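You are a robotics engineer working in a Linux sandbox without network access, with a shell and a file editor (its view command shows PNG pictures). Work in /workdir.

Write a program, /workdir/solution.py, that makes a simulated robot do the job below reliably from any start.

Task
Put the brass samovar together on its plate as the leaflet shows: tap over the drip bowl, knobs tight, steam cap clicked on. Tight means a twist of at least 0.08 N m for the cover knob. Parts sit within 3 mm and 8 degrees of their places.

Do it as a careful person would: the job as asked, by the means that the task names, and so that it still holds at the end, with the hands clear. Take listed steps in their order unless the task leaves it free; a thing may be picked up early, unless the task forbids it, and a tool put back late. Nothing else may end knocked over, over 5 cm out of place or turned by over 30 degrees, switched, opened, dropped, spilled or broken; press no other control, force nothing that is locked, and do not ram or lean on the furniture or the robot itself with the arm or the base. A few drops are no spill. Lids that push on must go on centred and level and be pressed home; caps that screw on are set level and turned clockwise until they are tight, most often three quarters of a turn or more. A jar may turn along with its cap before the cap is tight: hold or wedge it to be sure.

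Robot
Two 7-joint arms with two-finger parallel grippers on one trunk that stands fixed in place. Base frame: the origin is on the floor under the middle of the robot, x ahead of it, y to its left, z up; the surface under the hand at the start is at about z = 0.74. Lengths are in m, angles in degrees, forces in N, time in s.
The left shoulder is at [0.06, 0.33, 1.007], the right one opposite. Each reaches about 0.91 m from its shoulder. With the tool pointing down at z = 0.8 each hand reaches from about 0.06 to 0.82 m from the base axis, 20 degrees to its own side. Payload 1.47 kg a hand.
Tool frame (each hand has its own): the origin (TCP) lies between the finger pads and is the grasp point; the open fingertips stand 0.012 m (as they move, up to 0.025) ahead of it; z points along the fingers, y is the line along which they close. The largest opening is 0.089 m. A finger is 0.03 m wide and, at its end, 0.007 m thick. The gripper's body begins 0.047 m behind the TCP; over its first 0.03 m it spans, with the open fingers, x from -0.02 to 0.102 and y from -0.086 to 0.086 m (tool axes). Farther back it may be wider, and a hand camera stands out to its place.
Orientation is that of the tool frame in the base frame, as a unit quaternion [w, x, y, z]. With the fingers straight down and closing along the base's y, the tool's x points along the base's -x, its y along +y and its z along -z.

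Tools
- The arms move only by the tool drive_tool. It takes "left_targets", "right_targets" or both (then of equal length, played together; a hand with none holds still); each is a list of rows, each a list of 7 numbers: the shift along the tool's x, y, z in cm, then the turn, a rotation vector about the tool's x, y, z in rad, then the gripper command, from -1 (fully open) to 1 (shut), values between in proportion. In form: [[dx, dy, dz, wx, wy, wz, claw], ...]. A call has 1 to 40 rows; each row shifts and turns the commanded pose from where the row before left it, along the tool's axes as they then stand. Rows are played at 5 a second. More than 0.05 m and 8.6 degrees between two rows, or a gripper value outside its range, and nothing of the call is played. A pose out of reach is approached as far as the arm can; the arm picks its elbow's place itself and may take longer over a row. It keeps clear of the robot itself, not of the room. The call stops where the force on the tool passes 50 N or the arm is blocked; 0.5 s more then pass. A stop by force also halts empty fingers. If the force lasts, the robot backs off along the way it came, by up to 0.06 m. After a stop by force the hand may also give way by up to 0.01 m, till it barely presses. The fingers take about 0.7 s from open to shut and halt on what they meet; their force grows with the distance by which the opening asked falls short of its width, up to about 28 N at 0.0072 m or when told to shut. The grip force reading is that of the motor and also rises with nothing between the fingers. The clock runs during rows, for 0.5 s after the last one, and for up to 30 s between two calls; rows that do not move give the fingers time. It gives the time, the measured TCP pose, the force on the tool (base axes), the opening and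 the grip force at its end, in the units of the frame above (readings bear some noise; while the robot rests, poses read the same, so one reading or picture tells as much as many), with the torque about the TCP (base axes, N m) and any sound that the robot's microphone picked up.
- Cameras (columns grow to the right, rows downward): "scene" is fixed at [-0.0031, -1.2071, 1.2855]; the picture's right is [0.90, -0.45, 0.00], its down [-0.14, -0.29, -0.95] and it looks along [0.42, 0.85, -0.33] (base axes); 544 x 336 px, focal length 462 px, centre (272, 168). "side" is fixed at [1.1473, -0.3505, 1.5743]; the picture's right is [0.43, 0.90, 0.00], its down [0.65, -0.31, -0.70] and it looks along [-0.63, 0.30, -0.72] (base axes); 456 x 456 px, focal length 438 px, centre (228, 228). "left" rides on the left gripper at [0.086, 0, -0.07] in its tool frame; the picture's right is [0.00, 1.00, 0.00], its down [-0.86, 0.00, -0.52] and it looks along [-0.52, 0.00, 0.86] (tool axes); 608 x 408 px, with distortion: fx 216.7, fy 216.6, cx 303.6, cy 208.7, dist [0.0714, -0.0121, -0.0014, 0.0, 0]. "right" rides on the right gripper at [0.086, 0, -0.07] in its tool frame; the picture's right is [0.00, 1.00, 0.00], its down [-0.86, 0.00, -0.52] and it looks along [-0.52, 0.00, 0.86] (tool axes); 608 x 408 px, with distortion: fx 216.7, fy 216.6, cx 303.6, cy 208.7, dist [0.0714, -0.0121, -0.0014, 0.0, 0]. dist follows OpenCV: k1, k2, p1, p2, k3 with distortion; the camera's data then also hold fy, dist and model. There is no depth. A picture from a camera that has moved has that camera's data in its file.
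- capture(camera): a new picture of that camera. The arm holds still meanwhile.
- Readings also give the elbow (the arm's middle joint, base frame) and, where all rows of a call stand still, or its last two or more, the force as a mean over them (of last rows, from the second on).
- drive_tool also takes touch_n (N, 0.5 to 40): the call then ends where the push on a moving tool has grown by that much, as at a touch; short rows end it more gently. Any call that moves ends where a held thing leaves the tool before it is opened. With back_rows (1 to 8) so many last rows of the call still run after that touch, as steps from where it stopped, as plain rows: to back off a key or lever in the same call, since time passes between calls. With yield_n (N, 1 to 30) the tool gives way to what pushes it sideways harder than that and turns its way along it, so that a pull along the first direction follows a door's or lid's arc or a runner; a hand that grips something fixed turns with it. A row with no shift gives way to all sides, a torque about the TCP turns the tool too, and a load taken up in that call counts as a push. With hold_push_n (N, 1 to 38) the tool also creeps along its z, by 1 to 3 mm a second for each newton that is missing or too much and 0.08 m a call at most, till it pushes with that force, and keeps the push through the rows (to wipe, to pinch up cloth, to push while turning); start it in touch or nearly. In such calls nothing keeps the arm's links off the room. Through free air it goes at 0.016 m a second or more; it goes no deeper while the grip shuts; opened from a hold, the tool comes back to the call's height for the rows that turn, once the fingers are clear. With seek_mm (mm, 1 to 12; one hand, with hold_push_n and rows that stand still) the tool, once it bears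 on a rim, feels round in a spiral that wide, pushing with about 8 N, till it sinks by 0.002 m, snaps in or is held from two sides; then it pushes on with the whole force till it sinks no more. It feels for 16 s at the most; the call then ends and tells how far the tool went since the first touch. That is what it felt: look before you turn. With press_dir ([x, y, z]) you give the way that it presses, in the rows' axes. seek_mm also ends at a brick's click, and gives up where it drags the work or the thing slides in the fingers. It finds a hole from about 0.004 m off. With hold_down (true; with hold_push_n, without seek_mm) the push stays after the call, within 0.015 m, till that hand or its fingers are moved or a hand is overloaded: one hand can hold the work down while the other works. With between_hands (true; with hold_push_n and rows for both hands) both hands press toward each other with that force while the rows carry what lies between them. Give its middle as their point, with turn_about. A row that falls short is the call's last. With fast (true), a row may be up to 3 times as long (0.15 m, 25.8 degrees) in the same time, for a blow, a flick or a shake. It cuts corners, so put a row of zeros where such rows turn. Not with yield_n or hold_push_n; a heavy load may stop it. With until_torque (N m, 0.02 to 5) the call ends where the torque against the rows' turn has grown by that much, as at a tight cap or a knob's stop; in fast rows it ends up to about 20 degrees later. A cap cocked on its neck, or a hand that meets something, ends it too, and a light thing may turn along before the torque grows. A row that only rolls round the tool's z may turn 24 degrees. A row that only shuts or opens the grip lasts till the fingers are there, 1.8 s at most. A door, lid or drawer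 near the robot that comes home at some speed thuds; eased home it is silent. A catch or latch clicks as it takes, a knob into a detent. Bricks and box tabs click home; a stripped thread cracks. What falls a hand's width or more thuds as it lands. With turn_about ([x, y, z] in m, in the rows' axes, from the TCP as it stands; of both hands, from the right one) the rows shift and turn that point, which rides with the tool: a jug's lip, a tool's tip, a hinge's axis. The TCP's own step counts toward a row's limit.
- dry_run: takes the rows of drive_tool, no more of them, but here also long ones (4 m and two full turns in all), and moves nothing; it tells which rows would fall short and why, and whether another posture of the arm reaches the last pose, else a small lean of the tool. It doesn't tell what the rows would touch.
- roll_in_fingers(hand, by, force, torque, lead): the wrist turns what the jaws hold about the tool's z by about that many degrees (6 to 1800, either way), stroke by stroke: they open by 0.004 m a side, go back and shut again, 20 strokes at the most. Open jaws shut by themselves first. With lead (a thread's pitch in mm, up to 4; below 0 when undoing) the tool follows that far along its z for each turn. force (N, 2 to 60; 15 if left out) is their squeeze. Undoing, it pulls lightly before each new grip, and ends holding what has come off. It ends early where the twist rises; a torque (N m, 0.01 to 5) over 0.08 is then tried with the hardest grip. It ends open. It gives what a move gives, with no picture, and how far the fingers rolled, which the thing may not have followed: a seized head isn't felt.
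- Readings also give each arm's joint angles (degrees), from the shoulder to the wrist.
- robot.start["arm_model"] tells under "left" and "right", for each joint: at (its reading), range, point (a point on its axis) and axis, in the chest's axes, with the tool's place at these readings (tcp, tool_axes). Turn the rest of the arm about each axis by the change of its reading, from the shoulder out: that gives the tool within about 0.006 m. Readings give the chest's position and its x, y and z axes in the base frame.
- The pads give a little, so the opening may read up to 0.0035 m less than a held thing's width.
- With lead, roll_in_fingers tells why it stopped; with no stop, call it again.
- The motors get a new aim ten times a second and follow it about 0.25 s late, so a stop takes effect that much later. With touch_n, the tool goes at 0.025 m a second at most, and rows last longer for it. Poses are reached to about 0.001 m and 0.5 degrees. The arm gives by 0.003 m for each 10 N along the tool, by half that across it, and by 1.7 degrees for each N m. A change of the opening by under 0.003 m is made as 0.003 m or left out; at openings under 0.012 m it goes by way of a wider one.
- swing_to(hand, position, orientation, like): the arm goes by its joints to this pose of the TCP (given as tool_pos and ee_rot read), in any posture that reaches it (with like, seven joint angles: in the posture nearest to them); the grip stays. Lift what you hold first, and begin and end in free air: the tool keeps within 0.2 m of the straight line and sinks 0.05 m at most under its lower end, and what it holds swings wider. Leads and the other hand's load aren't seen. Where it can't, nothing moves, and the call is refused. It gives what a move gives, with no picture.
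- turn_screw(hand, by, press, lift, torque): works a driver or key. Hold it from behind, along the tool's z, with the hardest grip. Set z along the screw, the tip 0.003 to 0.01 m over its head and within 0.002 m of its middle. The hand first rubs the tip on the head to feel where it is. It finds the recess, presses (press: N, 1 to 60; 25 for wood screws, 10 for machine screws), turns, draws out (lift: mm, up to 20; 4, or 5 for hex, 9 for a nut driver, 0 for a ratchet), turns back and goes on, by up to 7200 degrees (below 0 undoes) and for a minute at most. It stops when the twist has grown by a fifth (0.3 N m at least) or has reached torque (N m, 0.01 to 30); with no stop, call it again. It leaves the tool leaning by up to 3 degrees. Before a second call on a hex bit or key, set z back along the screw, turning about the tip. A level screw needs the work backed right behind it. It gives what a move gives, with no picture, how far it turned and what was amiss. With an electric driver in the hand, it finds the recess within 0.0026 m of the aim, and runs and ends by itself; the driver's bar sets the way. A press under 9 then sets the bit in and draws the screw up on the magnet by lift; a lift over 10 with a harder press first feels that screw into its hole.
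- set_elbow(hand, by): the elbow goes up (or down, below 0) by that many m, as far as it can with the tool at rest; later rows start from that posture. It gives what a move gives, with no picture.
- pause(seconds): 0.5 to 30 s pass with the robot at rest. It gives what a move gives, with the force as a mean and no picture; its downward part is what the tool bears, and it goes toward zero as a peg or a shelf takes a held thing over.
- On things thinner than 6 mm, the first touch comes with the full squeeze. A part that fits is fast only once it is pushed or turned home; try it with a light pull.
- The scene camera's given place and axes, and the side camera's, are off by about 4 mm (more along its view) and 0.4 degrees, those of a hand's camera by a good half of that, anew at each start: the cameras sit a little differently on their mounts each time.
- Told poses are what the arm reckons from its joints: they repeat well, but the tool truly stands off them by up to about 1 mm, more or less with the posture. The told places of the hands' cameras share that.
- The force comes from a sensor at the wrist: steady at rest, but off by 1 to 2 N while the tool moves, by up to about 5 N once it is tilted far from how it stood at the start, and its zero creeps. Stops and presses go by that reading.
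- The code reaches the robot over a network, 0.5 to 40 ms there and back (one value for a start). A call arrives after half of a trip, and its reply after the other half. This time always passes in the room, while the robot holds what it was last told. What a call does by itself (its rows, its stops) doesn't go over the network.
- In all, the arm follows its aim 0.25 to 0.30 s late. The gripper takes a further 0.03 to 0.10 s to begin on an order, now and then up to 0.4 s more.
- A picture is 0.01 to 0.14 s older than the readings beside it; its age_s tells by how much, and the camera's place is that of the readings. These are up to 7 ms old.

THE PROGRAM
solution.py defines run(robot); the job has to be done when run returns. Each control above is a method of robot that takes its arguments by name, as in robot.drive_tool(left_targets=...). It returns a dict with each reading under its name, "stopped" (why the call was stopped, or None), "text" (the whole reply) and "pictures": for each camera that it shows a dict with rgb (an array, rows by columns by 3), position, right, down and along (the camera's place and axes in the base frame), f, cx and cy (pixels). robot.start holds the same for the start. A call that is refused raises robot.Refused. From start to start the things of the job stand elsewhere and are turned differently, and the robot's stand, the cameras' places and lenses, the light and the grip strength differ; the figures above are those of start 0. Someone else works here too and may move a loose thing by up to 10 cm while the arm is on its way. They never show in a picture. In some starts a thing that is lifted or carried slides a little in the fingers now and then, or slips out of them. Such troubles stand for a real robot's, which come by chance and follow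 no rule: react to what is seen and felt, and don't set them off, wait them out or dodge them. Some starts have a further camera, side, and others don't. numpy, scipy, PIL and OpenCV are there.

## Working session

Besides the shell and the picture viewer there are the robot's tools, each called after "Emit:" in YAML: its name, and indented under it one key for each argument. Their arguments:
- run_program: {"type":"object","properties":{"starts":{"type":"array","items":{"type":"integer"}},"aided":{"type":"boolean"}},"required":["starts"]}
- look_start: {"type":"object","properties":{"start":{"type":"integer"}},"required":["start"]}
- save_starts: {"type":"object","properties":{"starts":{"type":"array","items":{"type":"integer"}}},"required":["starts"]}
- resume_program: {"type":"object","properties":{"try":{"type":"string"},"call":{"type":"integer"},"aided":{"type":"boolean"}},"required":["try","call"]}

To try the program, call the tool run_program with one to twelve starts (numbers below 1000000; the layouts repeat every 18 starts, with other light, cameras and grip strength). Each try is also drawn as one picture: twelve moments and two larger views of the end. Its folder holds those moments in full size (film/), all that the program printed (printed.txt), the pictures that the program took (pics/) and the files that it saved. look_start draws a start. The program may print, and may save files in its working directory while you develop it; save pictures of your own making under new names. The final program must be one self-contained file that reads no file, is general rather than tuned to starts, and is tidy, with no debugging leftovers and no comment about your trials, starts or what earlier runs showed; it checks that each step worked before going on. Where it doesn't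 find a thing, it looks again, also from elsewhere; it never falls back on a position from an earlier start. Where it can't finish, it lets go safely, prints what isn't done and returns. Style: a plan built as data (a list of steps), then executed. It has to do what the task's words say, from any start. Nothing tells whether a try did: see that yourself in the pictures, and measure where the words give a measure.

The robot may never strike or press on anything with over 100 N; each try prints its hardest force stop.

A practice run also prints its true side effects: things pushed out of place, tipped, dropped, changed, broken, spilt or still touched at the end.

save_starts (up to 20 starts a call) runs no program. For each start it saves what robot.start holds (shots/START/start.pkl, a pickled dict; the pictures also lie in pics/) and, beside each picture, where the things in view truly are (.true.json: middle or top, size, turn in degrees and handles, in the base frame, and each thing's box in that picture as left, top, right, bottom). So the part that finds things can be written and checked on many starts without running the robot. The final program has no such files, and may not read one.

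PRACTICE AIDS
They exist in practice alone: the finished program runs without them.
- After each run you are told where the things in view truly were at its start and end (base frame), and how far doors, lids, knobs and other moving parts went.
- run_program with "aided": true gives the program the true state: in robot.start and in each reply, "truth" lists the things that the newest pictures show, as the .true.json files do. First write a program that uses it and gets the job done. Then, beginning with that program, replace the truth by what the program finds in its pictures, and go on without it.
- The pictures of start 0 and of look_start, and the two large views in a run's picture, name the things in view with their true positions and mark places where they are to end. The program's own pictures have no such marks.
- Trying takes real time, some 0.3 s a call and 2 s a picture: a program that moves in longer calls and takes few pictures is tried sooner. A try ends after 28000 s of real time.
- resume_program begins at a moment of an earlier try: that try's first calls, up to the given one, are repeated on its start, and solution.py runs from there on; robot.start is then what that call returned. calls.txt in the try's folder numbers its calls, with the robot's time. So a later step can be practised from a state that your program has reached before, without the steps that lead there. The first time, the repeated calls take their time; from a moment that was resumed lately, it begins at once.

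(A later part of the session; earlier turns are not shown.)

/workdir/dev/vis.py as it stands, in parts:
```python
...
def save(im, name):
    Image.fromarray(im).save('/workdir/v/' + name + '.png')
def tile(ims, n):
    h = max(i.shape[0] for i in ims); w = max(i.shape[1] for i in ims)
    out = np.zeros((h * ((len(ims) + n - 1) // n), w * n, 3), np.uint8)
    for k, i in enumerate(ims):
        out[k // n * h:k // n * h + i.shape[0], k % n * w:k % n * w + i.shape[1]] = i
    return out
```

```bash
cd /workdir; cat src/i_survey.py src/j_plan.py src/k_fitter.py; cat dev/h.py dev/x1.py dev/off.py dev/why.py dev/show.py dev/p1.py dev/build.sh
```

```text
# ---------------------------------------------------------------- knowing where things are

# The parts in the order in which they are looked for: the big ones first.
LOOSE = ('tank', 'pot', 'tube', 'cover', 'foot', 'bowl', 'crown', 'lid', 'handle', 'handle', 'lever', 'knob', 'knob', 'cap')

# Where the cameras go for the survey, from the board's middle: eye x, target x, y to the arm's side, height.
SURVEY = ((-0.13, -0.09, 0.37, 0.3), (-0.13, -0.09, 0.12, 0.3), (-0.02, 0.07, 0.12, 0.3), (0.04, 0.22, 0.12, 0.34),
          (0.04, 0.22, 0.37, 0.34), (-0.02, 0.07, 0.37, 0.3))


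class Bench:
    """Both arms, the room, and the means to find things in it."""

    def __init__(self, robot):
        self.link, self.room = Link(robot), Room()
        self.arms = left, right = [Arm(self.link, self.room, side) for side in ('left', 'right')]
        left.other, right.other = right, left
        self.board, self.leaflet, self.plate = (Thing(name, KINDS[name]) for name in ('board', 'leaflet', 'plate'))
        self.loose = [Thing(f'{name} {LOOSE[:k].count(name) + 1}', KINDS[name]) for k, name in enumerate(LOOSE)]
        self.room.things = [self.board, self.leaflet, self.plate, *self.loose]

    def point(self, arm, eye, target):
        """Bring the arm's camera to eye, looking at target; whether that could be done."""
        rolls = np.array([0, 10, -10, 25, -25, 50, -50])
        joints, which = arm.chain.solve(np.array([arm.aimed(eye, target, apply(turn(Z, roll), X)) for roll in rolls]), 10)
        return arm.reach_any(joints, abs(rolls[which]) / 10) is not None

    def park(self, arm):
        if arm.reach_any(arm.rest[None], np.zeros(1), 0.01) is None:
            raise Setback(f'no free way for the {arm.side} arm to its rest')

    def set_up(self):
        """Raise the arms, calibrate their cameras, and find the plate, the board and the leaflet."""
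        views = []
        for arm in self.arms[::-1]:
            pictures = [self.link.robot.start['pictures'][arm.side]]
            if self.point(arm, (0.36, 0.3 * arm.outward, 1.2), (0.55, 0.2 * arm.outward, 0.75)):
                pictures.append(arm.picture())
            arm.camera.mount = calibrate_mount(pictures)
            views += [arm.view(picture) for picture in pictures[1:]]
        top = self.room.table + 0.012
        if search_fixture(self.plate, views, (0.38, -0.2, top), (0.76, 0.24), (-8, 0, 8)) < 0.35:
            raise Setback('the plate was not found')
        self.board.at = self.plate.at @ shift(-0.05, 0, 0)
        fit({self.board: belief((0.005, 0.005, 0.0003), (0.02, 0.02, 1))}, views, (), (8, 5, 3, 2))
        middle = self.board.at[:3, 3]
        self.room.counter = middle[1] + 0.6
        for view in views:
            wood = apply(self.board.at, np.array(list(product(np.linspace(-0.16, 0.16, 12), np.linspace(-0.4, 0.4, 30), [0]))))
            view.camera.wood = np.median(sample(view.rgb, view.project(wood[view.sees(wood)])), 0)
        search_fixture(self.leaflet, views, middle + (0.24, -0.35, -0.012), middle + (0.42, -0.16, 0), range(-15, 16, 5))
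        return views

    def sweep(self):
        """Views of the whole work place; the arms end at rest."""
        views, middle = [], self.board.at[:3, 3]
        for arm in self.arms[::-1]:
            for eye, target, side, height in SURVEY:
                y = side * arm.outward
                if self.point(arm, middle + (eye, y, height), middle + (target, y, 0)):
                    views.append(arm.view())
            self.park(arm)
        return views

    def bounds(self):
        return self.board.at[:3, 3] + (-0.2, -0.56, -0.012), self.board.at[:3, 3] + (0.42, 0.57, 0)
# ---------------------------------------------------------------- the plan

@dataclass(eq=False)
class Step:
    """Put a part on its base. seat: its pose there; depth: how far it sinks in, lift: from how high it must come
    (millimetres); guide: what it has to go over, if not the base; finish: what is done once it is down."""
    part: str
    base: str
    seat: np.ndarray
    depth: float
    lift: float
    short: float = 0
    guide: str = None
    finish: str = 'let_go'


PLAN = [
    Step('foot', 'plate', placed(0, 0, 3.6), 4.5, 14),
    Step('bowl', 'plate', placed(-110, 0, 3.6), 4.5, 14),
    Step('tank', 'foot', placed(0, 0, 38), 12, 22),
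    Step('lever', 'tank', placed(-89, 0, 40.5), 18, 27, short=5),
    Step('handle', 'tank', placed(0, 65.5, 88.4) @ turn(Z, 90), 17.6, 27),
    Step('handle', 'tank', placed(0, -65.5, 88.4) @ turn(Z, -90), 17.6, 27),
    Step('tube', 'tank', placed(0, 0, 14), 10, 121),
    Step('cover', 'tank', placed(0, 0, 120), 5, 38, guide='tube'),
    Step('cap', 'cover', placed(-43.3, 0, 9.5), 7.6, 16, finish='click'),
    Step('knob', 'cover', placed(0, 46.5, 9.3), 11, 19, finish='screw'),
    Step('knob', 'cover', placed(0, -46.5, 9.3), 11, 19, finish='screw'),
    Step('crown', 'tube', placed(0, 0, 128), 12, 21),
    Step('pot', 'crown', placed(0, 0, 26), 10, 19),
    Step('lid', 'pot', placed(0, 0, 61), 7, 16)]
# ---------------------------------------------------------------- putting the parts together

def nearest_alike(kind, at, wanted):
    """Of the poses in which a part looks as it does at at, the one nearest to wanted."""
    relative = inverse(at) @ wanted
    angle = np.degrees(np.arctan2(relative[1, 0] - relative[0, 1], relative[0, 0] + relative[1, 1]))
    return at @ turn(Z, angle - wrap(angle, 360 / kind.turns) if kind.turns else angle)


class Fitter(Bench):
    def __init__(self, robot):
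        super().__init__(robot)
        self.done = {}

    def trace(self, *_):
        pass

    def seated(self, name):
        return next((thing for step, thing in self.done.items() if step.part == name), self.plate)

    def goal(self, step):
        at = self.seated(step.base).at @ step.seat
        if step.guide:
            guide = self.seated(step.guide)
            at = shift((apply(guide.at, Z * guide.kind.shape.high[2]) - at[:3, 3]) * (1, 1, 0)) @ at
        return at

    def look_closely(self, arm, thing, unlike=()):
        points = apply(thing.at, thing.kind.skin[::len(thing.kind.skin) // 30 + 1])
        return arm.look_at(points, 0.13 + 1.2 * thing.kind.shape.radius, (50, 35, 65, 80), unlike, [thing])

    def take(self, thing, transfer, views):
        arm, hold = transfer.arm, transfer.hold
        arm.set_gap(hold.gap)
        if arm.reach_any(transfer.back[None], np.zeros(1), 0.0005) is None:
            raise Setback(f'no free way to the {thing.name}')
        views = [*views, arm.view()]
        refine(thing, views, self.room)
        self.trace('take', [thing], views)
        print('merit', [round(merit(thing, [v], self.room), 2) for v in views], [round(likeness(thing, [v], self.room.known()), 2) for v in views])
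        if merit(thing, views[-1:], self.room) < 0.1:
            raise Setback(f'the {thing.name} is not where it was')
        thing.at = nearest_alike(thing.kind, thing.at, transfer.at)
        tool = thing.at @ transfer.grip
        arm.move(tool @ shift(0, 0, -hold.depths[0] * MM - 0.012))
        arm.glide(tool, 0.005, touch_n=5)
        if distance(arm.tool, tool) > 0.003:
            raise Setback(f'the fingers met something beside the {thing.name}')
        arm.set_gap(0)
        if abs(arm.gap + 0.001 - hold.width * MM) > 0.004:
            raise Setback(f'the fingers missed the {thing.name}')
        arm.load, arm.in_hand = thing, inverse(arm.tool) @ thing.at
        arm.in_hand[1, 3] = inverse(transfer.grip)[1, 3]
        arm.move(shift(0, 0, 0.04) @ arm.aim, 0.01)

    def sight(self, arm, step, views):
        """Fit the held part and what it is to go on."""
        base = self.seated(step.guide or step.base)
        thing, others, expected = arm.load, self.room.known(), arm.load.at
        lever = thing.middle - apply(arm.tool, Z * (fingertip(arm.gap) - 0.007))
        firm, slid = (belief(place, angle, arm.tool[:3, :3], lever)
                      for place, angle in ((0.0004, (1.5, 1.5, 2)), ((0.003, 0.0006, 0.003), (3, 8, 3))))
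        moved = Thing(thing.name, thing.kind, expected)
        fit({thing: firm}, views, others)
        likes = likeness(thing, views, others), track(moved, slid, views, others)
        print('like', np.round(likes, 2))
        if likes[1] > likes[0] + 0.03:
            thing.at, firm = moved.at, slid
        if base.kind.body:
            spin_about_axis(base, views, others, 4)
        stands = belief(0.0002, 0.02) if base is self.plate else belief((0.0015, 0.0015, 0.0005), (0.3, 0.3, 2))
        fit({thing: firm, base: stands}, views, others, (5, 3, 2, 2), expected)
        arm.in_hand = inverse(arm.tool) @ thing.at
        self.trace('sight', [arm.load, base], views)

    def bring(self, arm, step):
        thing = arm.load
        ats = self.goal(step) @ thing.kind.symmetries
        grip = inverse(arm.in_hand)
        least = np.min([self.room.hand_room(shift(0, 0, h * MM) @ ats @ grip, arm.gap + 0.006, [thing])
                        for h in np.linspace(step.short, step.lift, 4)], 0)
        good = least > min(0.001, least.max() - 0.0005)
        roomy = np.zeros(good.sum(), int), shift(0, 0, step.short * MM) @ ats[good], np.clip(least[good], 0.0005, 0.005)
        found = stations(arm, thing, grip[None], roomy, (step.lift - step.short) * MM)
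        if arm.reach_any(found.lifted, found.cost, 0.001) is None:
            raise Setback(f'no free way to bring the {thing.name}')

    def target(self, arm, step, height):
        """The tool pose that holds the load this high over its seat."""
        return shift(0, 0, height * MM) @ nearest_alike(arm.load.kind, self.goal(step), arm.load.at) @ inverse(arm.in_hand)

    def lower(self, arm, step):
        thing = arm.load
        skin = thing.kind.skin[thing.kind.skin[:, 2] < 0.02]
        points = apply(thing.at, skin[::len(skin) // 30 + 1])
        own = arm.view()
        seen = arm.other.look_at(points, 0.11 + thing.kind.shape.radius, (20, 8, 35, 50, 65), [own], [thing])
        for _ in range(3):
            self.sight(arm, step, [own, seen] if seen else [own])
            target = self.target(arm, step, step.lift)
            off = np.linalg.norm((target @ arm.in_hand - arm.load.at)[:2, 3]), angle_between(arm.tool, target)
            print('off', np.round(off, 4), (target @ arm.in_hand - arm.load.at)[:3, 3].round(4))
            if off[0] < 0.003 and off[1] < 2.5:
                break
            arm.move(target, 0.005)
            own, seen = arm.view(), seen and arm.other.view()
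        self.park(arm.other)
        arm.drive(np.r_[between(arm.aim, target, 2), between(target, self.target(arm, step, step.depth + 3), step.lift // 15 + 1)])
        stopped = arm.glide(self.target(arm, step, step.short or -3), 0.002, touch_n=3)
        print('down', bool(stopped), (thing.at - self.goal(step))[:3, 3].round(4), arm.reading('wrist_force'))

    def let_go(self, arm, step, hold):
        arm.set_gap(hold.gap)
        thing, arm.load = arm.load, None
        arm.move(arm.aim @ shift(0, 0, -BACK))
        self.done[step] = thing
        self.check(step, thing, [arm.view()])

    def check(self, step, thing, views):
        fit({thing: belief((0.001, 0.001, 0.002), (1, 1, 2))}, views, self.room.known())
        thing.at = nearest_alike(thing.kind, thing.at, self.goal(step))
        self.trace('check', [thing], views)
        print('seated', (inverse(self.goal(step)) @ thing.at)[:3, 3].round(4), tilt_of(thing.at))

    click = screw = let_go

    def transfers(self, arms, thing, step):
        return transfers(arms, thing, shift(0, 0, step.short * MM) @ self.goal(step), (step.lift - step.short) * MM)

    def choose(self, step):
        free = [t for t in self.loose if t.kind.name == step.part and t not in self.done.values()]
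        found = [(transfer, thing) for thing in free for transfer in self.transfers(self.arms, thing, step)[:1]]
        if not found:
            raise Setback(f'no way to take the {step.part}')
        return min(found, key=lambda pair: pair[0].cost)

    def do(self, step):
        transfer, thing = self.choose(step)
        arm = transfer.arm
        self.park(arm.other)
        views = [self.look_closely(arm, thing)]
        refine(thing, views, self.room)
        transfer = self.transfers([arm], thing, step)[0]
        self.take(thing, transfer, views)
        self.bring(arm, step)
        self.lower(arm, step)
        getattr(self, step.finish)(arm, step, transfer.hold)

    def survey(self):
        views = self.set_up() + self.sweep()
        self.room.clutter = 0
        for thing in self.loose:
            thing.at = search(thing, views, self.room, *self.bounds())[1]
# ---- practice harness
import pickle, time, os, sys, json, traceback
from PIL import Image
TRUE_NAMES={'keyhole plate':'plate','samovar foot':'foot','drip bowl':'bowl','samovar tank':'tank','tap lever':'lever','fire tube':'tube','tank cover':'cover','side handle':'handle','chimney crown':'crown','little teapot':'pot','little teapot top':'lid','cover knob':'knob','steam cap':'cap'}
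class Spy:
    def __init__(s, robot, n=0):
        s.r=robot; s.n=n; s.start=robot.start; s.Refused=robot.Refused; s.log=open('log.txt','a'); s.truth=None; s.t0=time.time()
    def __getattr__(s, name):
        def call(**k):
            try: r=getattr(s.r,name)(**k)
            except s.Refused as e:
                print('REFUSED',name,np.round(k.get('like',0)),e,file=s.log,flush=True); raise
            s.n+=1
            if r.get('truth'): s.truth=r['truth']
            side=k.get('hand') or k.get('camera') or ('left' if 'left_targets' in k else 'right')
            o={a:b for a,b in k.items() if not a.endswith('targets') and a not in('position','orientation','like','hand','camera')}
            rows=k.get(side+'_targets'); d=f"{len(rows)}x{np.round(np.sum(rows,0)[:6],2).tolist()} c{rows[-1][6]:.2f}" if rows else ''
            g=lambda n:r.get(side+'_'+n)
            print(s.n,f"t{r.get('clock')} r{time.time()-s.t0:.0f}",name,side,d,o or '',*([] if name=='capture' else [g('tool_pos'),*([np.round(g('joint angles')).astype(int).tolist()] if name=='swing_to' else []),'F',g('wrist_force'),'M',g('moment'),'gap',g('finger_gap'),g('grasp_force'),(r.get('stopped') or '').split(';')[0],{a:b for a,b in r.items() if 'sound' in a or 'heard' in a} or '']),file=s.log,flush=True)
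            if name in('roll_in_fingers',) or 'seek_mm' in k or r.get('stopped') or 'click' in r.get('text','') or 'thud' in r.get('text',''): print('   TEXT',[l for l in r['text'].split('\n') if not l.startswith(('left_','right_','chest','clock','left joints','right joints','stopped in row'))],file=s.log,flush=True)
            return r
        return call
def dump_state(B):
    return dict(things={t.name:t.at for t in B.room.things},counter=B.room.counter,done={PLAN.index(s):t.name for s,t in B.done.items()},
        arms=[dict(rest=a.rest,claw=a.claw,cam=a.camera.__dict__,load=a.load and a.load.name,in_hand=a.in_hand) for a in B.arms],n=B.link.robot.n,
        readings={k:v for k,v in B.link.readings.items() if k!='pictures'},model=B.link.robot.model)
def load_state(B,S):
    N={t.name:t for t in B.room.things}
    for n,a in S['things'].items(): N[n].at=a
    B.room.counter=S['counter']; B.room.clutter=0; B.done={PLAN[k]:N[n] for k,n in S['done'].items()}
    for a,d in zip(B.arms,S['arms']):
        a.claw=d['claw']; a.camera.__dict__.update(d['cam']); a.load=N.get(d['load']); a.in_hand=d['in_hand']
def checkpoint(B,tag):
    pickle.dump(dump_state(B),open(f'state_{B.link.robot.n}.pkl','wb')); print(f'== {tag} at call {B.link.robot.n} clock {B.link.readings["clock"]} real {time.time()-B.link.robot.t0:.0f}',flush=True)
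    print('==',tag,file=B.link.robot.log,flush=True)
def draw(things,v,others,c,r,n=330):
    d=unit(c-v.eye[:3,3]); u=unit(np.cross(d,Z if abs(d[2])<.95 else -v.eye[:3,1])); w=np.cross(u,d); F=pose(np.array([u,w,-d]).T,c); res=2*r/n
    j,i=np.meshgrid(np.arange(n)-n/2+.5,np.arange(n)-n/2+.5); uv=v.project(apply(F,np.stack([j*res,-i*res,0*j],-1))).astype(np.float32)-.5
    im=cv2.remap((255*(v.rgb/255.)**.7).astype(np.uint8),uv[...,0],uv[...,1],cv2.INTER_CUBIC); D=np.linalg.norm(c-v.eye[:3,3])
    for t,col in zip(things,[(255,0,0),(0,60,255),(0,200,0),(255,0,255)]*5):
        pts,_=t.kind.shape.edges(apply(inverse(t.at),v.eye[:3,3]),res*5); pts=apply(t.at,pts); pts=pts[v.sees(pts,[o for o in others if o.name!=t.name])]
        q=apply(inverse(F),pts); q=q[:,:2]*(D/(D-q[:,2]))[:,None]/res*[1,-1]+n/2
        for a,b in q.astype(int):
            if 0<=a<n-1 and 0<=b<n-1: im[b:b+2,a:a+2]=col
    return im
def pack(v): return dict(v.__dict__,camera=v.camera.__dict__,fingers=[f.at for f in v.fingers],grains={},tints={},bustle=None)
def snap(B,tag,things,views,c=None,r=None):
    t=things[0]; c=t.middle if c is None else c; r=r or t.kind.shape.radius*1.25+.008; os.makedirs('dbg',exist_ok=True); name=f'dbg/{B.link.robot.n:03d}_{tag}'
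    Image.fromarray(np.concatenate([draw(things,v,B.room.known(),c,r) for v in views],1)).save(name+'.png')
    pickle.dump((dump_state(B),[t.name for t in things],[pack(v) for v in views]),open(name+'.pkl','wb'))
def against_truth(B,thing):
    T=[t for t in B.link.robot.truth or [] if TRUE_NAMES.get(t['name'])==thing.kind.name]
    if not T: return ''
    t=min(T,key=lambda t:np.linalg.norm(thing.middle-t['centre']))
    return f"true-mine {((t['centre']-thing.middle)*1000).round(1)} tilt {t['tilt']}/{tilt_of(thing.at):.1f} yaw {t['yaw']+90}/{heading(thing.at[:3,0]):.1f}"
def hook(cls,name,after):
    f=getattr(cls,name)
    def g(self,*a,**k):
        r=f(self,*a,**k); after(self,r,*a,**k); return r
    setattr(cls,name,g)
def begin(robot,resume=None):
    S=resume and pickle.load(open(f'/workdir/runs/{resume}','rb'))
    spy=Spy(robot,S['n'] if S else 0)
    spy.model=S['model'] if S else robot.start['arm_model']
    spy.start=dict(S['readings'] if S else {},**{**robot.start,'arm_model':spy.model})
    B=Fitter(spy)
    def trace(tag,things,views):
        snap(B,tag+'_'+things[0].kind.name,things,views)
        if spy.truth:
            for t in things: print('    ',tag,t.name,against_truth(B,t))
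    B.trace=trace
    if S: load_state(B,S)
    return B
RESUME='016_start8/state_260.pkl'
def extra(B): return [l for l in B.link.readings['text'].split('\n') if not l.startswith(('left','right','chest','clock'))]
def run(robot):
    B=begin(robot,RESUME); a=B.arms[1]; st=PLAN[8]
    try:
        a.glide(shift(0,0,.003)@a.aim); B.let_go(a,st,HOLDS['cap'][0]); B.done[st].at=B.goal(st)
        def finish(a,st,hold):
            checkpoint(B,'down')
            for k in range(4):
                a.glide(shift(0,0,-.001)@a.aim); print(k,(a.load.at-B.goal(st))[:3,3].round(4),a.reading('wrist_force'),a.reading('moment'),extra(B))
                if a.reading('wrist_force')[2]>4: break
            checkpoint(B,'pressed'); B.let_go(a,st,hold)
        B.screw=finish
        checkpoint(B,'knob'); B.do(PLAN[9])
    except Exception: traceback.print_exc(file=sys.stdout)
    checkpoint(B,'end')
from ov import *
exec(compile(open('/workdir/dev/h.py').read(),'/workdir/dev/h.py','exec'))
class Kin:
    """kinematic stand-in for the robot"""
    Refused=KeyError
    def __init__(s,readings,model,n=0):
        s.base=pickle.load(open('../shots/0/start.pkl','rb')); s.start=dict(s.base,**readings); s.start['arm_model']=model; s.model=model; s.r=dict(s.start,stopped=None); s.n=n; s.t=0; s.calls=0; s.B=None
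    def arm(s,h): return s.B.arms[h=='right']
    def put(s,h,q):
        T=s.arm(h).chain.forward(q[None])[0][0]; s.r=dict(s.r); s.r[h+'_joint angles']=q; s.r[h+'_tool_pos']=T[:3,3]; s.r[h+'_ee_rot']=Rotation.from_matrix(T[:3,:3]).as_quat(scalar_first=True); s.calls+=1; return s.r
    def swing_to(s,hand,position,orientation,like):
        s.t+=.6+abs(np.array(like)-s.r[hand+'_joint angles']).max()/50; return s.put(hand,np.array(like))
    def drive_tool(s,**k):
        h='left' if 'left_targets' in k else 'right'; a=s.arm(h); q=np.array(s.r[h+'_joint angles']); T=a.chain.forward(q[None])[0][0]
        for r in k[h+'_targets']:
            T=T@pose(spin(r[3:6])[:3,:3],np.array(r[:3])/100); q,g=a.chain.follow(q[None],T[None]); q=q[0]; s.t+=.2
            if not g[0]: s.bad=getattr(s,'bad',0)+1
        s.t+=.5; s.r=dict(s.r); s.r[h+'_finger_gap']=max(OPEN*(1-r[6])/2,getattr(s,'width',0) if r[6]>.99 else 0); return s.put(h,q)
    def capture(s,camera): s.pics=getattr(s,'pics',0)+1; return s.base
def restore(path):
    S=pickle.load(open('../runs/'+path,'rb')); V=None
    if isinstance(S,tuple): S,names,V=S
    k=Kin(S['readings'],S['model'],S['n']); B=k.B=Fitter(k); load_state(B,S)
    if V is None: return B
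    out=[]
    for d in V:
        v=View.__new__(View); v.__dict__.update(d); del v.__dict__['bustle']; v.camera=Camera(**d['camera']); v.fingers=[Thing('finger',KINDS['pad'],f) for f in d['fingers']]; out.append(v)
    N={t.name:t for t in B.room.things}
    return B,[N[n] for n in names],out
from off import *
def why(B,t,st):
    goal=shift(0,0,st.short*MM)@B.goal(st); lift=(st.lift-st.short)*MM
    print(t.name,'tilt',round(tilt_of(t.at)),t.middle.round(3),'axis',t.at[:3,2].round(2))
    for h in HOLDS[t.kind.name]:
        g,c=h.grips(t.kind); lean=lambda n:sorted({round(heading((-g[k][2,2],-g[k][0,2]))) for k in n})
        lv=roomy_grips(B.room,t,goal,g,h,lift); tk=roomy_grips(B.room,t,t.at,g,h,.04)
        print(' hold',h.centre,len(g),'leave',lean(lv[0]),'take',lean(tk[0]),'both',len(set(lv[0])&set(tk[0])))
        for a in B.arms:
            s1=stations(a,t,g,tk,.04); s2=stations(a,t,g,lv,lift); print('   ',a.side,'take',lean(s1.grip),'leave',lean(s2.grip),'both',len(set(s1.grip)&set(s2.grip)))
if __name__=='__main__':
    B=restore(sys.argv[1]); st=PLAN[int(sys.argv[2])]
    for t in B.loose:
        if t.kind.name==st.part and t not in B.done.values(): why(B,t,st)
import sys,glob
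from vis import *
run=sys.argv[1]; fs=[f for p in sys.argv[2:] for f in sorted(glob.glob(f'/workdir/runs/{run}*/dbg/*{p}*.png'))]
print([f.split('/')[-1][:-4] for f in fs])
ims=[]
for f in fs:
    im=np.array(Image.open(f)); 
    for k in range(im.shape[1]//im.shape[0]):
        p=im[:,k*im.shape[0]:(k+1)*im.shape[0]].copy(); cv2.putText(p,f.split('/')[-1][:-4],(3,14),0,.5,(255,255,255),1); ims.append(p)
save(tile(ims[:12],4),'a')
from ov import *
import sys
ST=[('foot','plate',placed(0,0,3.6),12),('bowl','plate',placed(-110,0,3.6),12),('tank','foot',placed(0,0,38),20),
('lever','tank',placed(-89,0,44),22),('handle','tank',placed(0,65.5,84.5)@turn(Z,90),30),('handle','tank',placed(0,-65.5,84.5)@turn(Z,-90),30),
('tube','tank',placed(0,0,14),120),('cover','tank',placed(0,0,120),45),('cap','cover',placed(-43.3,0,9.5),16),('knob','cover',placed(0,46.5,9.3),19),('knob','cover',placed(0,-46.5,9.3),19),
('crown','tube',placed(0,0,128),20),('pot','crown',placed(0,0,26),18),('lid','pot',placed(0,0,61),15)]
if __name__=='__main__':
  for n in map(int,sys.argv[1].split(',')):
    B=layout(n); done={'plate':B.plate}; left=list(B.loose); line=f'{n}:'; t0=time.time()
    for k,on,off,lift in ST:
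        goal=done[on].at@off; best=[]
        for t in [t for t in left if t.kind.name==k]:
            f=transfers(B.arms,t,goal,lift*MM); best.append((f[0].cost if f else 99,t,f))
        c,t,f=min(best,key=lambda b:b[0])
        if f:
            p=f[0]; line+=f' {k}:{p.arm.side[0]}{c:.0f}({180-tilt_of(p.at@p.grip):.0f},{180-tilt_of(goal@p.grip):.0f})' if c>11 or len(sys.argv)>2 else ''
        else: line+=f' {k}:NONE(tilt{tilt_of(t.at):.0f} {t.middle[0]:.2f},{t.middle[1]:.2f} z{t.middle[2]:.3f})'
        t.at=goal; left.remove(t); done[k]=t
    print(line,f't{time.time()-t0:.0f}',flush=True)
#!/bin/bash
# usage: build.sh [extra files]; concatenates src and the extras into solution.py
cd /workdir; out=solution.py; : > $out
for f in src/*.py "$@"; do cat $f >> $out; printf '\n\n' >> $out; done
python3 -c "import ast;ast.parse(open('/workdir/solution.py').read())"
```

View /workdir/runs/017_start8/film.png

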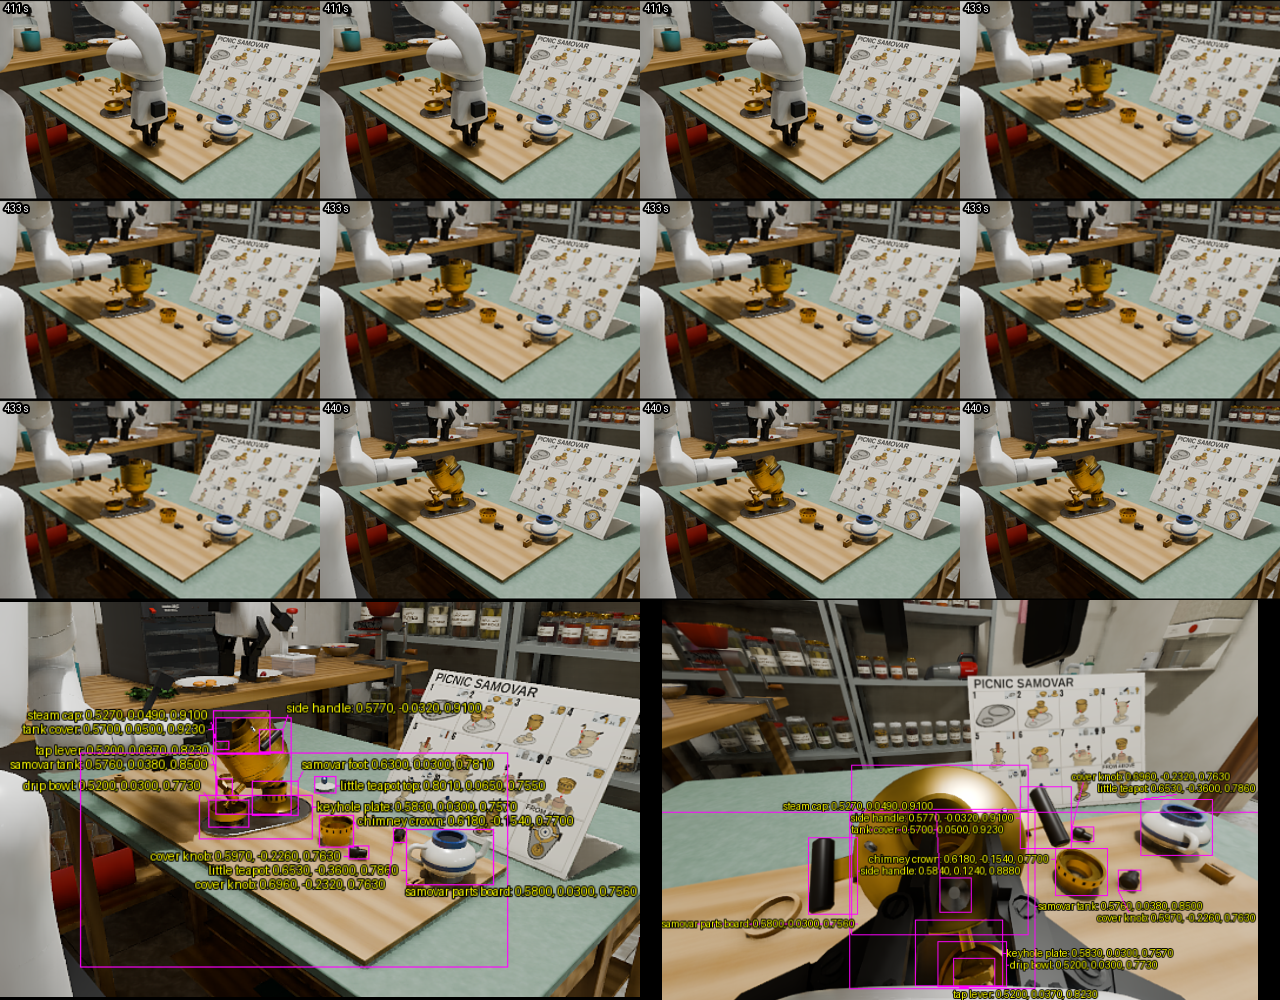

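```bash
cd /workdir; tail -22 runs/016_start8/log.txt | cut -c1-260; ls runs/016_start8 runs/016_start8/film runs/017_start8/film runs/016_start8/dbg; cat runs/017_start8/printed.txt | tail -20
```

```text
243 t422.6 r20 swing_to right   [0.5637, 0.0075, 0.9876] [48, 22, 7, 119, -108, 79, 142] F [-0.3, -1.0, -0.4] M [-0.05, -0.04, 0.15] gap 0.0167 27.7  
244 t423.5 r22 swing_to right   [0.5668, 0.0374, 0.9593] [52, 29, 5, 112, -107, 80, 142] F [-0.6, -1.3, -0.6] M [-0.05, -0.07, 0.22] gap 0.0167 28.2  
== brought
245 tNone r24 capture right  
246 t426.7 r29 swing_to left   [0.6664, 0.3704, 1.3898] [-2, -9, -3, 98, -70, 14, 89] F [0.2, -0.1, 0.4] M [-0.05, 0.06, -0.01] gap 0.058 0.1  
247 t429.8 r33 swing_to left   [0.5626, 0.0329, 1.0426] [25, 31, 6, 60, 1, 96, 30] F [0.6, 0.1, 0.1] M [-0.03, 0.11, 0.0] gap 0.058 0.1  
248 tNone r34 capture left  
249 t431.7 r37 drive_tool right 4x[-0.61, 0.02, -0.03, 0.0, 0.0, 0.01] c1.00  [0.5664, 0.0373, 0.9529] F [-0.2, -1.0, -0.1] M [-0.03, 0.0, 0.16] gap 0.0167 27.8  
250 t433.7 r40 drive_tool right 7x[-1.36, 0.0, -0.01, -0.0, 0.0, -0.0] c1.00 {'touch_n': 3} [0.5663, 0.0377, 0.9449] F [-0.3, -1.2, 0.7] M [-0.03, -0.02, 0.21] gap 0.0167 27.7 stopped in row 7 (right hand): the force on the tool changed by as much as was asked
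   TEXT []
== down
251 t434.4 r44 drive_tool right 1x[-0.1, 0.0, -0.0, -0.0, 0.0, -0.0] c1.00  [0.5663, 0.0377, 0.9448] F [-0.6, -1.3, 2.2] M [-0.04, -0.02, 0.19] gap 0.0167 27.8  
252 t435.1 r46 drive_tool right 1x[-0.1, 0.0, -0.0, -0.0, 0.0, -0.0] c1.00  [0.5663, 0.0378, 0.9447] F [-1.0, -1.6, 3.7] M [-0.07, -0.1, 0.19] gap 0.0167 27.8  
253 t435.9 r49 drive_tool right 1x[-0.1, 0.0, -0.0, -0.0, 0.0, -0.0] c1.00  [0.5664, 0.0379, 0.9446] F [-1.4, -1.9, 5.2] M [-0.08, -0.1, 0.17] gap 0.0167 28.0  
254 tNone r50 capture left  
255 t436.7 r53 drive_tool right 1x[-0.37, 0.04, -0.03, 0.0, -0.01, -0.0] c1.00  [0.5663, 0.0378, 0.9444] F [-1.7, -1.2, 9.7] M [-0.1, -0.21, 0.17] gap 0.0167 27.8  
256 t437.4 r56 drive_tool right 1x[-0.45, 0.03, -0.02, 0.0, -0.01, -0.0] c1.00  [0.5661, 0.0378, 0.9432] F [-2.6, -2.6, 14.3] M [-0.25, -0.35, 0.14] gap 0.0167 28.2  {'heard': 'snap'}
257 t438.3 r58 drive_tool right 1x[-0.43, 0.03, -0.0, -0.0, -0.01, -0.0] c1.00  [0.567, 0.0374, 0.94] F [-3.0, -2.2, 15.7] M [-0.19, -0.3, 0.08] gap 0.0167 27.8  
258 tNone r60 capture left  
259 t439.1 r63 drive_tool right 1x[-0.1, 0.0, -0.0, -0.0, -0.0, -0.0] c1.00  [0.5667, 0.0374, 0.9397] F [-2.0, -1.8, 16.7] M [-0.19, -0.3, 0.1] gap 0.0167 27.9  
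260 t439.8 r66 drive_tool right 1x[-0.1, 0.0, -0.0, -0.0, -0.0, -0.0] c1.00  [0.5672, 0.0375, 0.9395] F [-3.9, -3.0, 19.1] M [-0.24, -0.25, 0.12] gap 0.0167 28.1  
== end
runs/016_start8:
calls.txt
dbg
film
film.png
log.txt
pics
printed.txt
solution.py
state_244.pkl
state_250.pkl
state_260.pkl

runs/016_start8/dbg:
248_sight_cap.pkl
248_sight_cap.png
254_press_cap.pkl
254_press_cap.png
258_press_cap.pkl
258_press_cap.png

runs/016_start8/film:
00_411s.png
01_411s.png
02_411s.png
03_434s.png
04_434s.png
05_434s.png
06_434s.png
07_434s.png
08_434s.png
09_440s.png
10_440s.png
11_440s.png

runs/017_start8/film:
00_411s.png
01_411s.png
02_411s.png
03_433s.png
04_433s.png
05_433s.png
06_433s.png
07_433s.png
08_433s.png
09_440s.png
10_440s.png
11_440s.png
Traceback (most recent call last):
  File "solution.py", line 1894, in run
    a.glide(shift(0,0,.003)@a.aim); B.let_go(a,st,HOLDS['cap'][0]); B.done[st].at=B.goal(st)
                                    ~~~~~~~~^^^^^^^^^^^^^^^^^^^^^^
  File "solution.py", line 1773, in let_go
    arm.move(arm.aim @ shift(0, 0, -BACK))
    ~~~~~~~~^^^^^^^^^^^^^^^^^^^^^^^^^^^^^^
  File "solution.py", line 1370, in move
    raise Setback(f'the {self.side} hand did not get where it was sent')
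<run_path>.Setback: the right hand did not get where it was sent
== end at call 263 clock 439.5 real 16
```

```bash
cd /workdir; cat dev/ov.py dev/data.py dev/vis.py dev/lib.py dev/ed.py; ls start0/pics shots | head -50
```

```text
from data import *
NAMES={'keyhole plate':'plate','samovar foot':'foot','drip bowl':'bowl','samovar tank':'tank','tap lever':'lever','fire tube':'tube','tank cover':'cover','side handle':'handle','chimney crown':'crown','little teapot':'pot','little teapot top':'lid','cover knob':'knob','steam cap':'cap','samovar parts board':'board','samovar leaflet':'leaflet'}
def overlay(t,v,n=200,margin=1.2,dots=True,others=(),c=None,r=None):
    c=t.middle if c is None else c; r=t.kind.shape.radius*margin if r is None else r
    d=unit(c-v.eye[:3,3]); u=unit(np.cross(d,-v.eye[:3,1])); w=np.cross(u,d)
    F=pose(np.array([u,w,-d]).T,c); res=r*2/n
    im=plane(v,F,n,n,res,0)
    if dots:
      for t in [t]+list(others):
        pts,_=t.kind.shape.edges(apply(inverse(t.at),v.eye[:3,3]),res*4); pts=apply(t.at,pts); pts=pts[v.sees(pts,[o for o in others if o is not t])] if len(others) else pts; q=apply(inverse(F),pts); D=np.linalg.norm(c-v.eye[:3,3])
        q=q[:,:2]*(D/(D-q[:,2]))[:,None]/res*[1,-1]+n/2
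        for a,b in q.astype(int):
            if 0<=a<n-1 and 0<=b<n-1: im[b:b+1+(n>250),a:a+1+(n>250)]=(0,60,255) if t.kind.shape.solids[0].colour in('brass','copper') and t.kind.name!='handle' else (255,0,0)
    return im
RUNS=[f'007_start{i}' for i in(0,1,2,5,12,13,14,17)]
class Fake:
    Refused=KeyError
    def __init__(s,n): s.start=pickle.load(open(f'../shots/{n%18}/start.pkl','rb'))
def unpack(D,B):
    V=[]
    for d in D:
        v=View.__new__(View); v.__dict__.update(d); a=B.arms[d['hand']=='right']; a.camera.__dict__.update(d['camera']); v.camera=a.camera
        v.fingers=[Thing('finger',KINDS['pad'],f) for f in d['fingers']]; V.append(v)
    return V
def bench(run):
    n=int(run.split('start')[1]); B=Bench(Fake(n)); D,ats,rests,rd=pickle.load(open(f'../runs/{run}/survey.pkl','rb'))
    for t,a in zip(B.room.things,ats): t.at=a
    for a,r in zip(B.arms,rests): a.rest=r
    B.link.readings=rd; B.room.clutter=0; B.room.counter=B.board.at[1,3]+.6
    return B,unpack(D,B)
def layout(n):
    run=[r for r in sorted(os.listdir('../runs')) if r[:3] in('007','008') and r.endswith(f'start{n}') and os.path.exists(f'../runs/{r}/poses.pkl')][-1]
    B=Bench(Fake(n)); P=pickle.load(open(f'../runs/{run}/poses.pkl','rb'))
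    for k,a in P: [t for t in B.room.things if t.kind.name==k and t.at is None][0].at=a
    B.room.clutter=0; B.room.counter=B.board.at[1,3]+.6; m=B.board.at[:3,3]; B.link.readings=dict(B.link.readings)
    for a in B.arms:
        q,w=a.chain.solve(a.aimed((0.3,0.38*a.outward,1.25),m+(0.05,0.1*a.outward,0),X)[None],10); a.rest=q[np.argmin(a.chain.strain(q))]
        B.link.readings[a.side+'_joint angles']=a.rest
    return B
from lib import *
def run_views(run):
    fs=sorted(f for f in glob.glob(f'../runs/{run}/pics/*.png') if '/000_' not in f)
    log=pickle.load(open(f'../runs/{run}/log.pkl','rb'))
    V=[]
    for h in('left','right'):
        items=[(f,l) for f,l in zip(fs,log) if l[2]==h]
        if not items: continue
        pics=[dict(l[6],rgb=load(f)['rgb']) for f,l in items]
        told=[inverse(quat_pose(l[3],l[4]))@camera_pose(p) for p,(f,l) in zip(pics,items)]
        tm=pose(Rotation.from_matrix([t[:3,:3] for t in told]).mean().as_matrix(),np.mean([t[:3,3] for t in told],0))
        op=[p for p,(f,l) in zip(pics,items) if len(l)<8 or l[7][h+'_finger_gap']>.088]
        mount,sup=calibrate_mount(op[:12])
        for p,(f,l) in zip(pics,items):
            tool=camera_pose(p)@inverse(tm)
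            v=View(p,tool@mount); v.tool=tool; v.name=l[0]; v.hand=h; v.mount=mount; v.q=l[5]; v.log=l; v.told=tm
            v.free[240:]=0
            V.append(v)
    return V
def truth(s):
    th={}
    for f in sorted(glob.glob(f'../shots/{s}/pics/*.true.json')):
        for t in json.load(open(f))['things']: th[(t['name'],tuple(t['centre']))]=t
    return list(th.values())
def plane(v,T,w,h,res,grid=0.01):
    j,i=np.meshgrid(np.arange(w)-w/2+.5,np.arange(h)-h/2+.5)
    P=apply(T,np.stack([j*res,-i*res,0*j],-1))
    uv=v.project(P).astype(np.float32)-.5
    im=cv2.remap((255*(v.rgb/255.)**.7).astype(np.uint8),uv[...,0],uv[...,1],cv2.INTER_CUBIC)
    if grid:
        for k in range(-100,100):
            a=int(round(w/2+k*grid/res)); b=int(round(h/2+k*grid/res)); col=(255,0,0) if k%5 else (0,0,255)
            if 0<=a<w: im[::(4 if k else 1),a]=col
            if 0<=b<h: im[b,::(4 if k else 1)]=col
    return im
def cached(run):
    f=f'/workdir/dev/cache_{run}.pkl'
    if not os.path.exists(f): pickle.dump([v.__dict__ for v in run_views(run)],open(f,'wb'))
    out=[]
    for d in pickle.load(open(f,'rb')):
        v=View.__new__(View); v.__dict__.update(d); out.append(v)
    return out
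def survey(run):
    log,things=pickle.load(open(f'../runs/{run}/log.pkl','rb')); V=[]
    for h in('left','right'):
        L=[l for l in log if l['side']==h]
        cam=Camera(calibrate_mount([l['pic'] for l in L[:2]]))
        for l in L:
            v=View(l['pic'],cam,l['tool']); mask_hand(v,OPEN); v.tag=l['tag']; v.hand=h; V.append(v)
    return V,things
import numpy as np, cv2, json
from PIL import Image
def load(path):
    d = json.load(open(path.replace('.png', '.json')))
    d = {k: (np.array(v) if isinstance(v, list) else v) for k, v in d.items()}
    d['rgb'] = np.array(Image.open(path).convert('RGB'))
    return d
def project(c, P):
    P = np.asarray(P, float) - c['position']
    z = P @ c['along']; x = P @ c['right'] / z; y = P @ c['down'] / z
    if 'dist' in c:
        k1, k2, p1, p2, k3 = c['dist']
        r2 = np.minimum(x * x + y * y, 4.0); g = 1 + k1 * r2 + k2 * r2 ** 2 + k3 * r2 ** 3
        x, y = x * g + 2 * p1 * x * y + p2 * (r2 + 2 * x * x), y * g + p1 * (r2 + 2 * y * y) + 2 * p2 * x * y
    return np.stack([c['f'] * x + c['cx'], c.get('fy', c['f']) * y + c['cy']], -1)
def ortho(c, o, u, v, w, h, res):
    j, i = np.meshgrid(np.arange(w) - w / 2, np.arange(h) - h / 2)
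    P = np.array(o) + j[..., None] * res * np.array(u) + i[..., None] * res * np.array(v)
    uv = project(c, P).astype(np.float32)
    return cv2.remap(c['rgb'], uv[..., 0] - .5, uv[..., 1] - .5, cv2.INTER_CUBIC)
def save(im, name):
    Image.fromarray(im).save('/workdir/v/' + name + '.png')
def tile(ims, n):
    h = max(i.shape[0] for i in ims); w = max(i.shape[1] for i in ims)
    out = np.zeros((h * ((len(ims) + n - 1) // n), w * n, 3), np.uint8)
    for k, i in enumerate(ims):
        out[k // n * h:k // n * h + i.shape[0], k % n * w:k % n * w + i.shape[1]] = i
    return out
import glob,os,sys,json,pickle,time
os.environ.setdefault('OPENBLAS_NUM_THREADS','1')
for _f in sorted(glob.glob('/workdir/src/*.py')):
    exec(compile(open(_f).read(),_f,'exec'))
from vis import load,save,tile
def quat_pose(p,q): return pose(Rotation.from_quat([q[1],q[2],q[3],q[0]]).as_matrix(),p)
def camera_pose(picture):
    axes = np.array([picture['right'], picture['down'], picture['along']]).T
    return pose(Rotation.from_matrix(axes).as_matrix(), picture['position'])


def sub(p,a,b,n=1):
    p='/workdir/'+p; s=open(p).read(); assert a in s,(p,a); assert n==0 or s.count(a)==n,(p,a,s.count(a)); open(p,'w').write(s.replace(a,b))
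def between_marks(p,a,b,new):
    p='/workdir/'+p; s=open(p).read(); i=s.index(a); j=s.index(b,i) if b else len(s); open(p,'w').write(s[:i]+new+s[j:])
shots:
0
1
10
11
12
13
14
15
16
17
2
3
4
5
6
7
8
9

start0/pics:
000_left.json
000_left.png
000_right.json
000_right.png
000_scene.json
000_scene.png
000_side.json
000_side.png
```

```bash
cd /workdir/dev; cat > tmp.py <<'E'
from vis import *
ims=[np.array(Image.open(f).convert('RGB')) for f in ['../runs/016_start8/film/08_434s.png','../runs/016_start8/film/11_440s.png','../runs/017_start8/film/11_440s.png']]
print(ims[0].shape)
h,w=ims[0].shape[:2]
c=[cv2.resize(i[int(h*.15):int(h*.7),int(w*.2):int(w*.55)],None,fx=2,fy=2,interpolation=cv2.INTER_CUBIC) for i in ims]
p=[np.array(Image.open(f'../runs/016_start8/dbg/{n}.png').convert('RGB')) for n in('248_sight_cap','254_press_cap','258_press_cap')]
print([x.shape for x in p],c[0].shape)
a=tile(c,3); b=np.concatenate(p,1)
save(tile([a,b],1),'a')
E
python3 tmp.py
```

```text
(400, 640, 3)
[(330, 660, 3), (330, 330, 3), (330, 330, 3)] (440, 448, 3)
```

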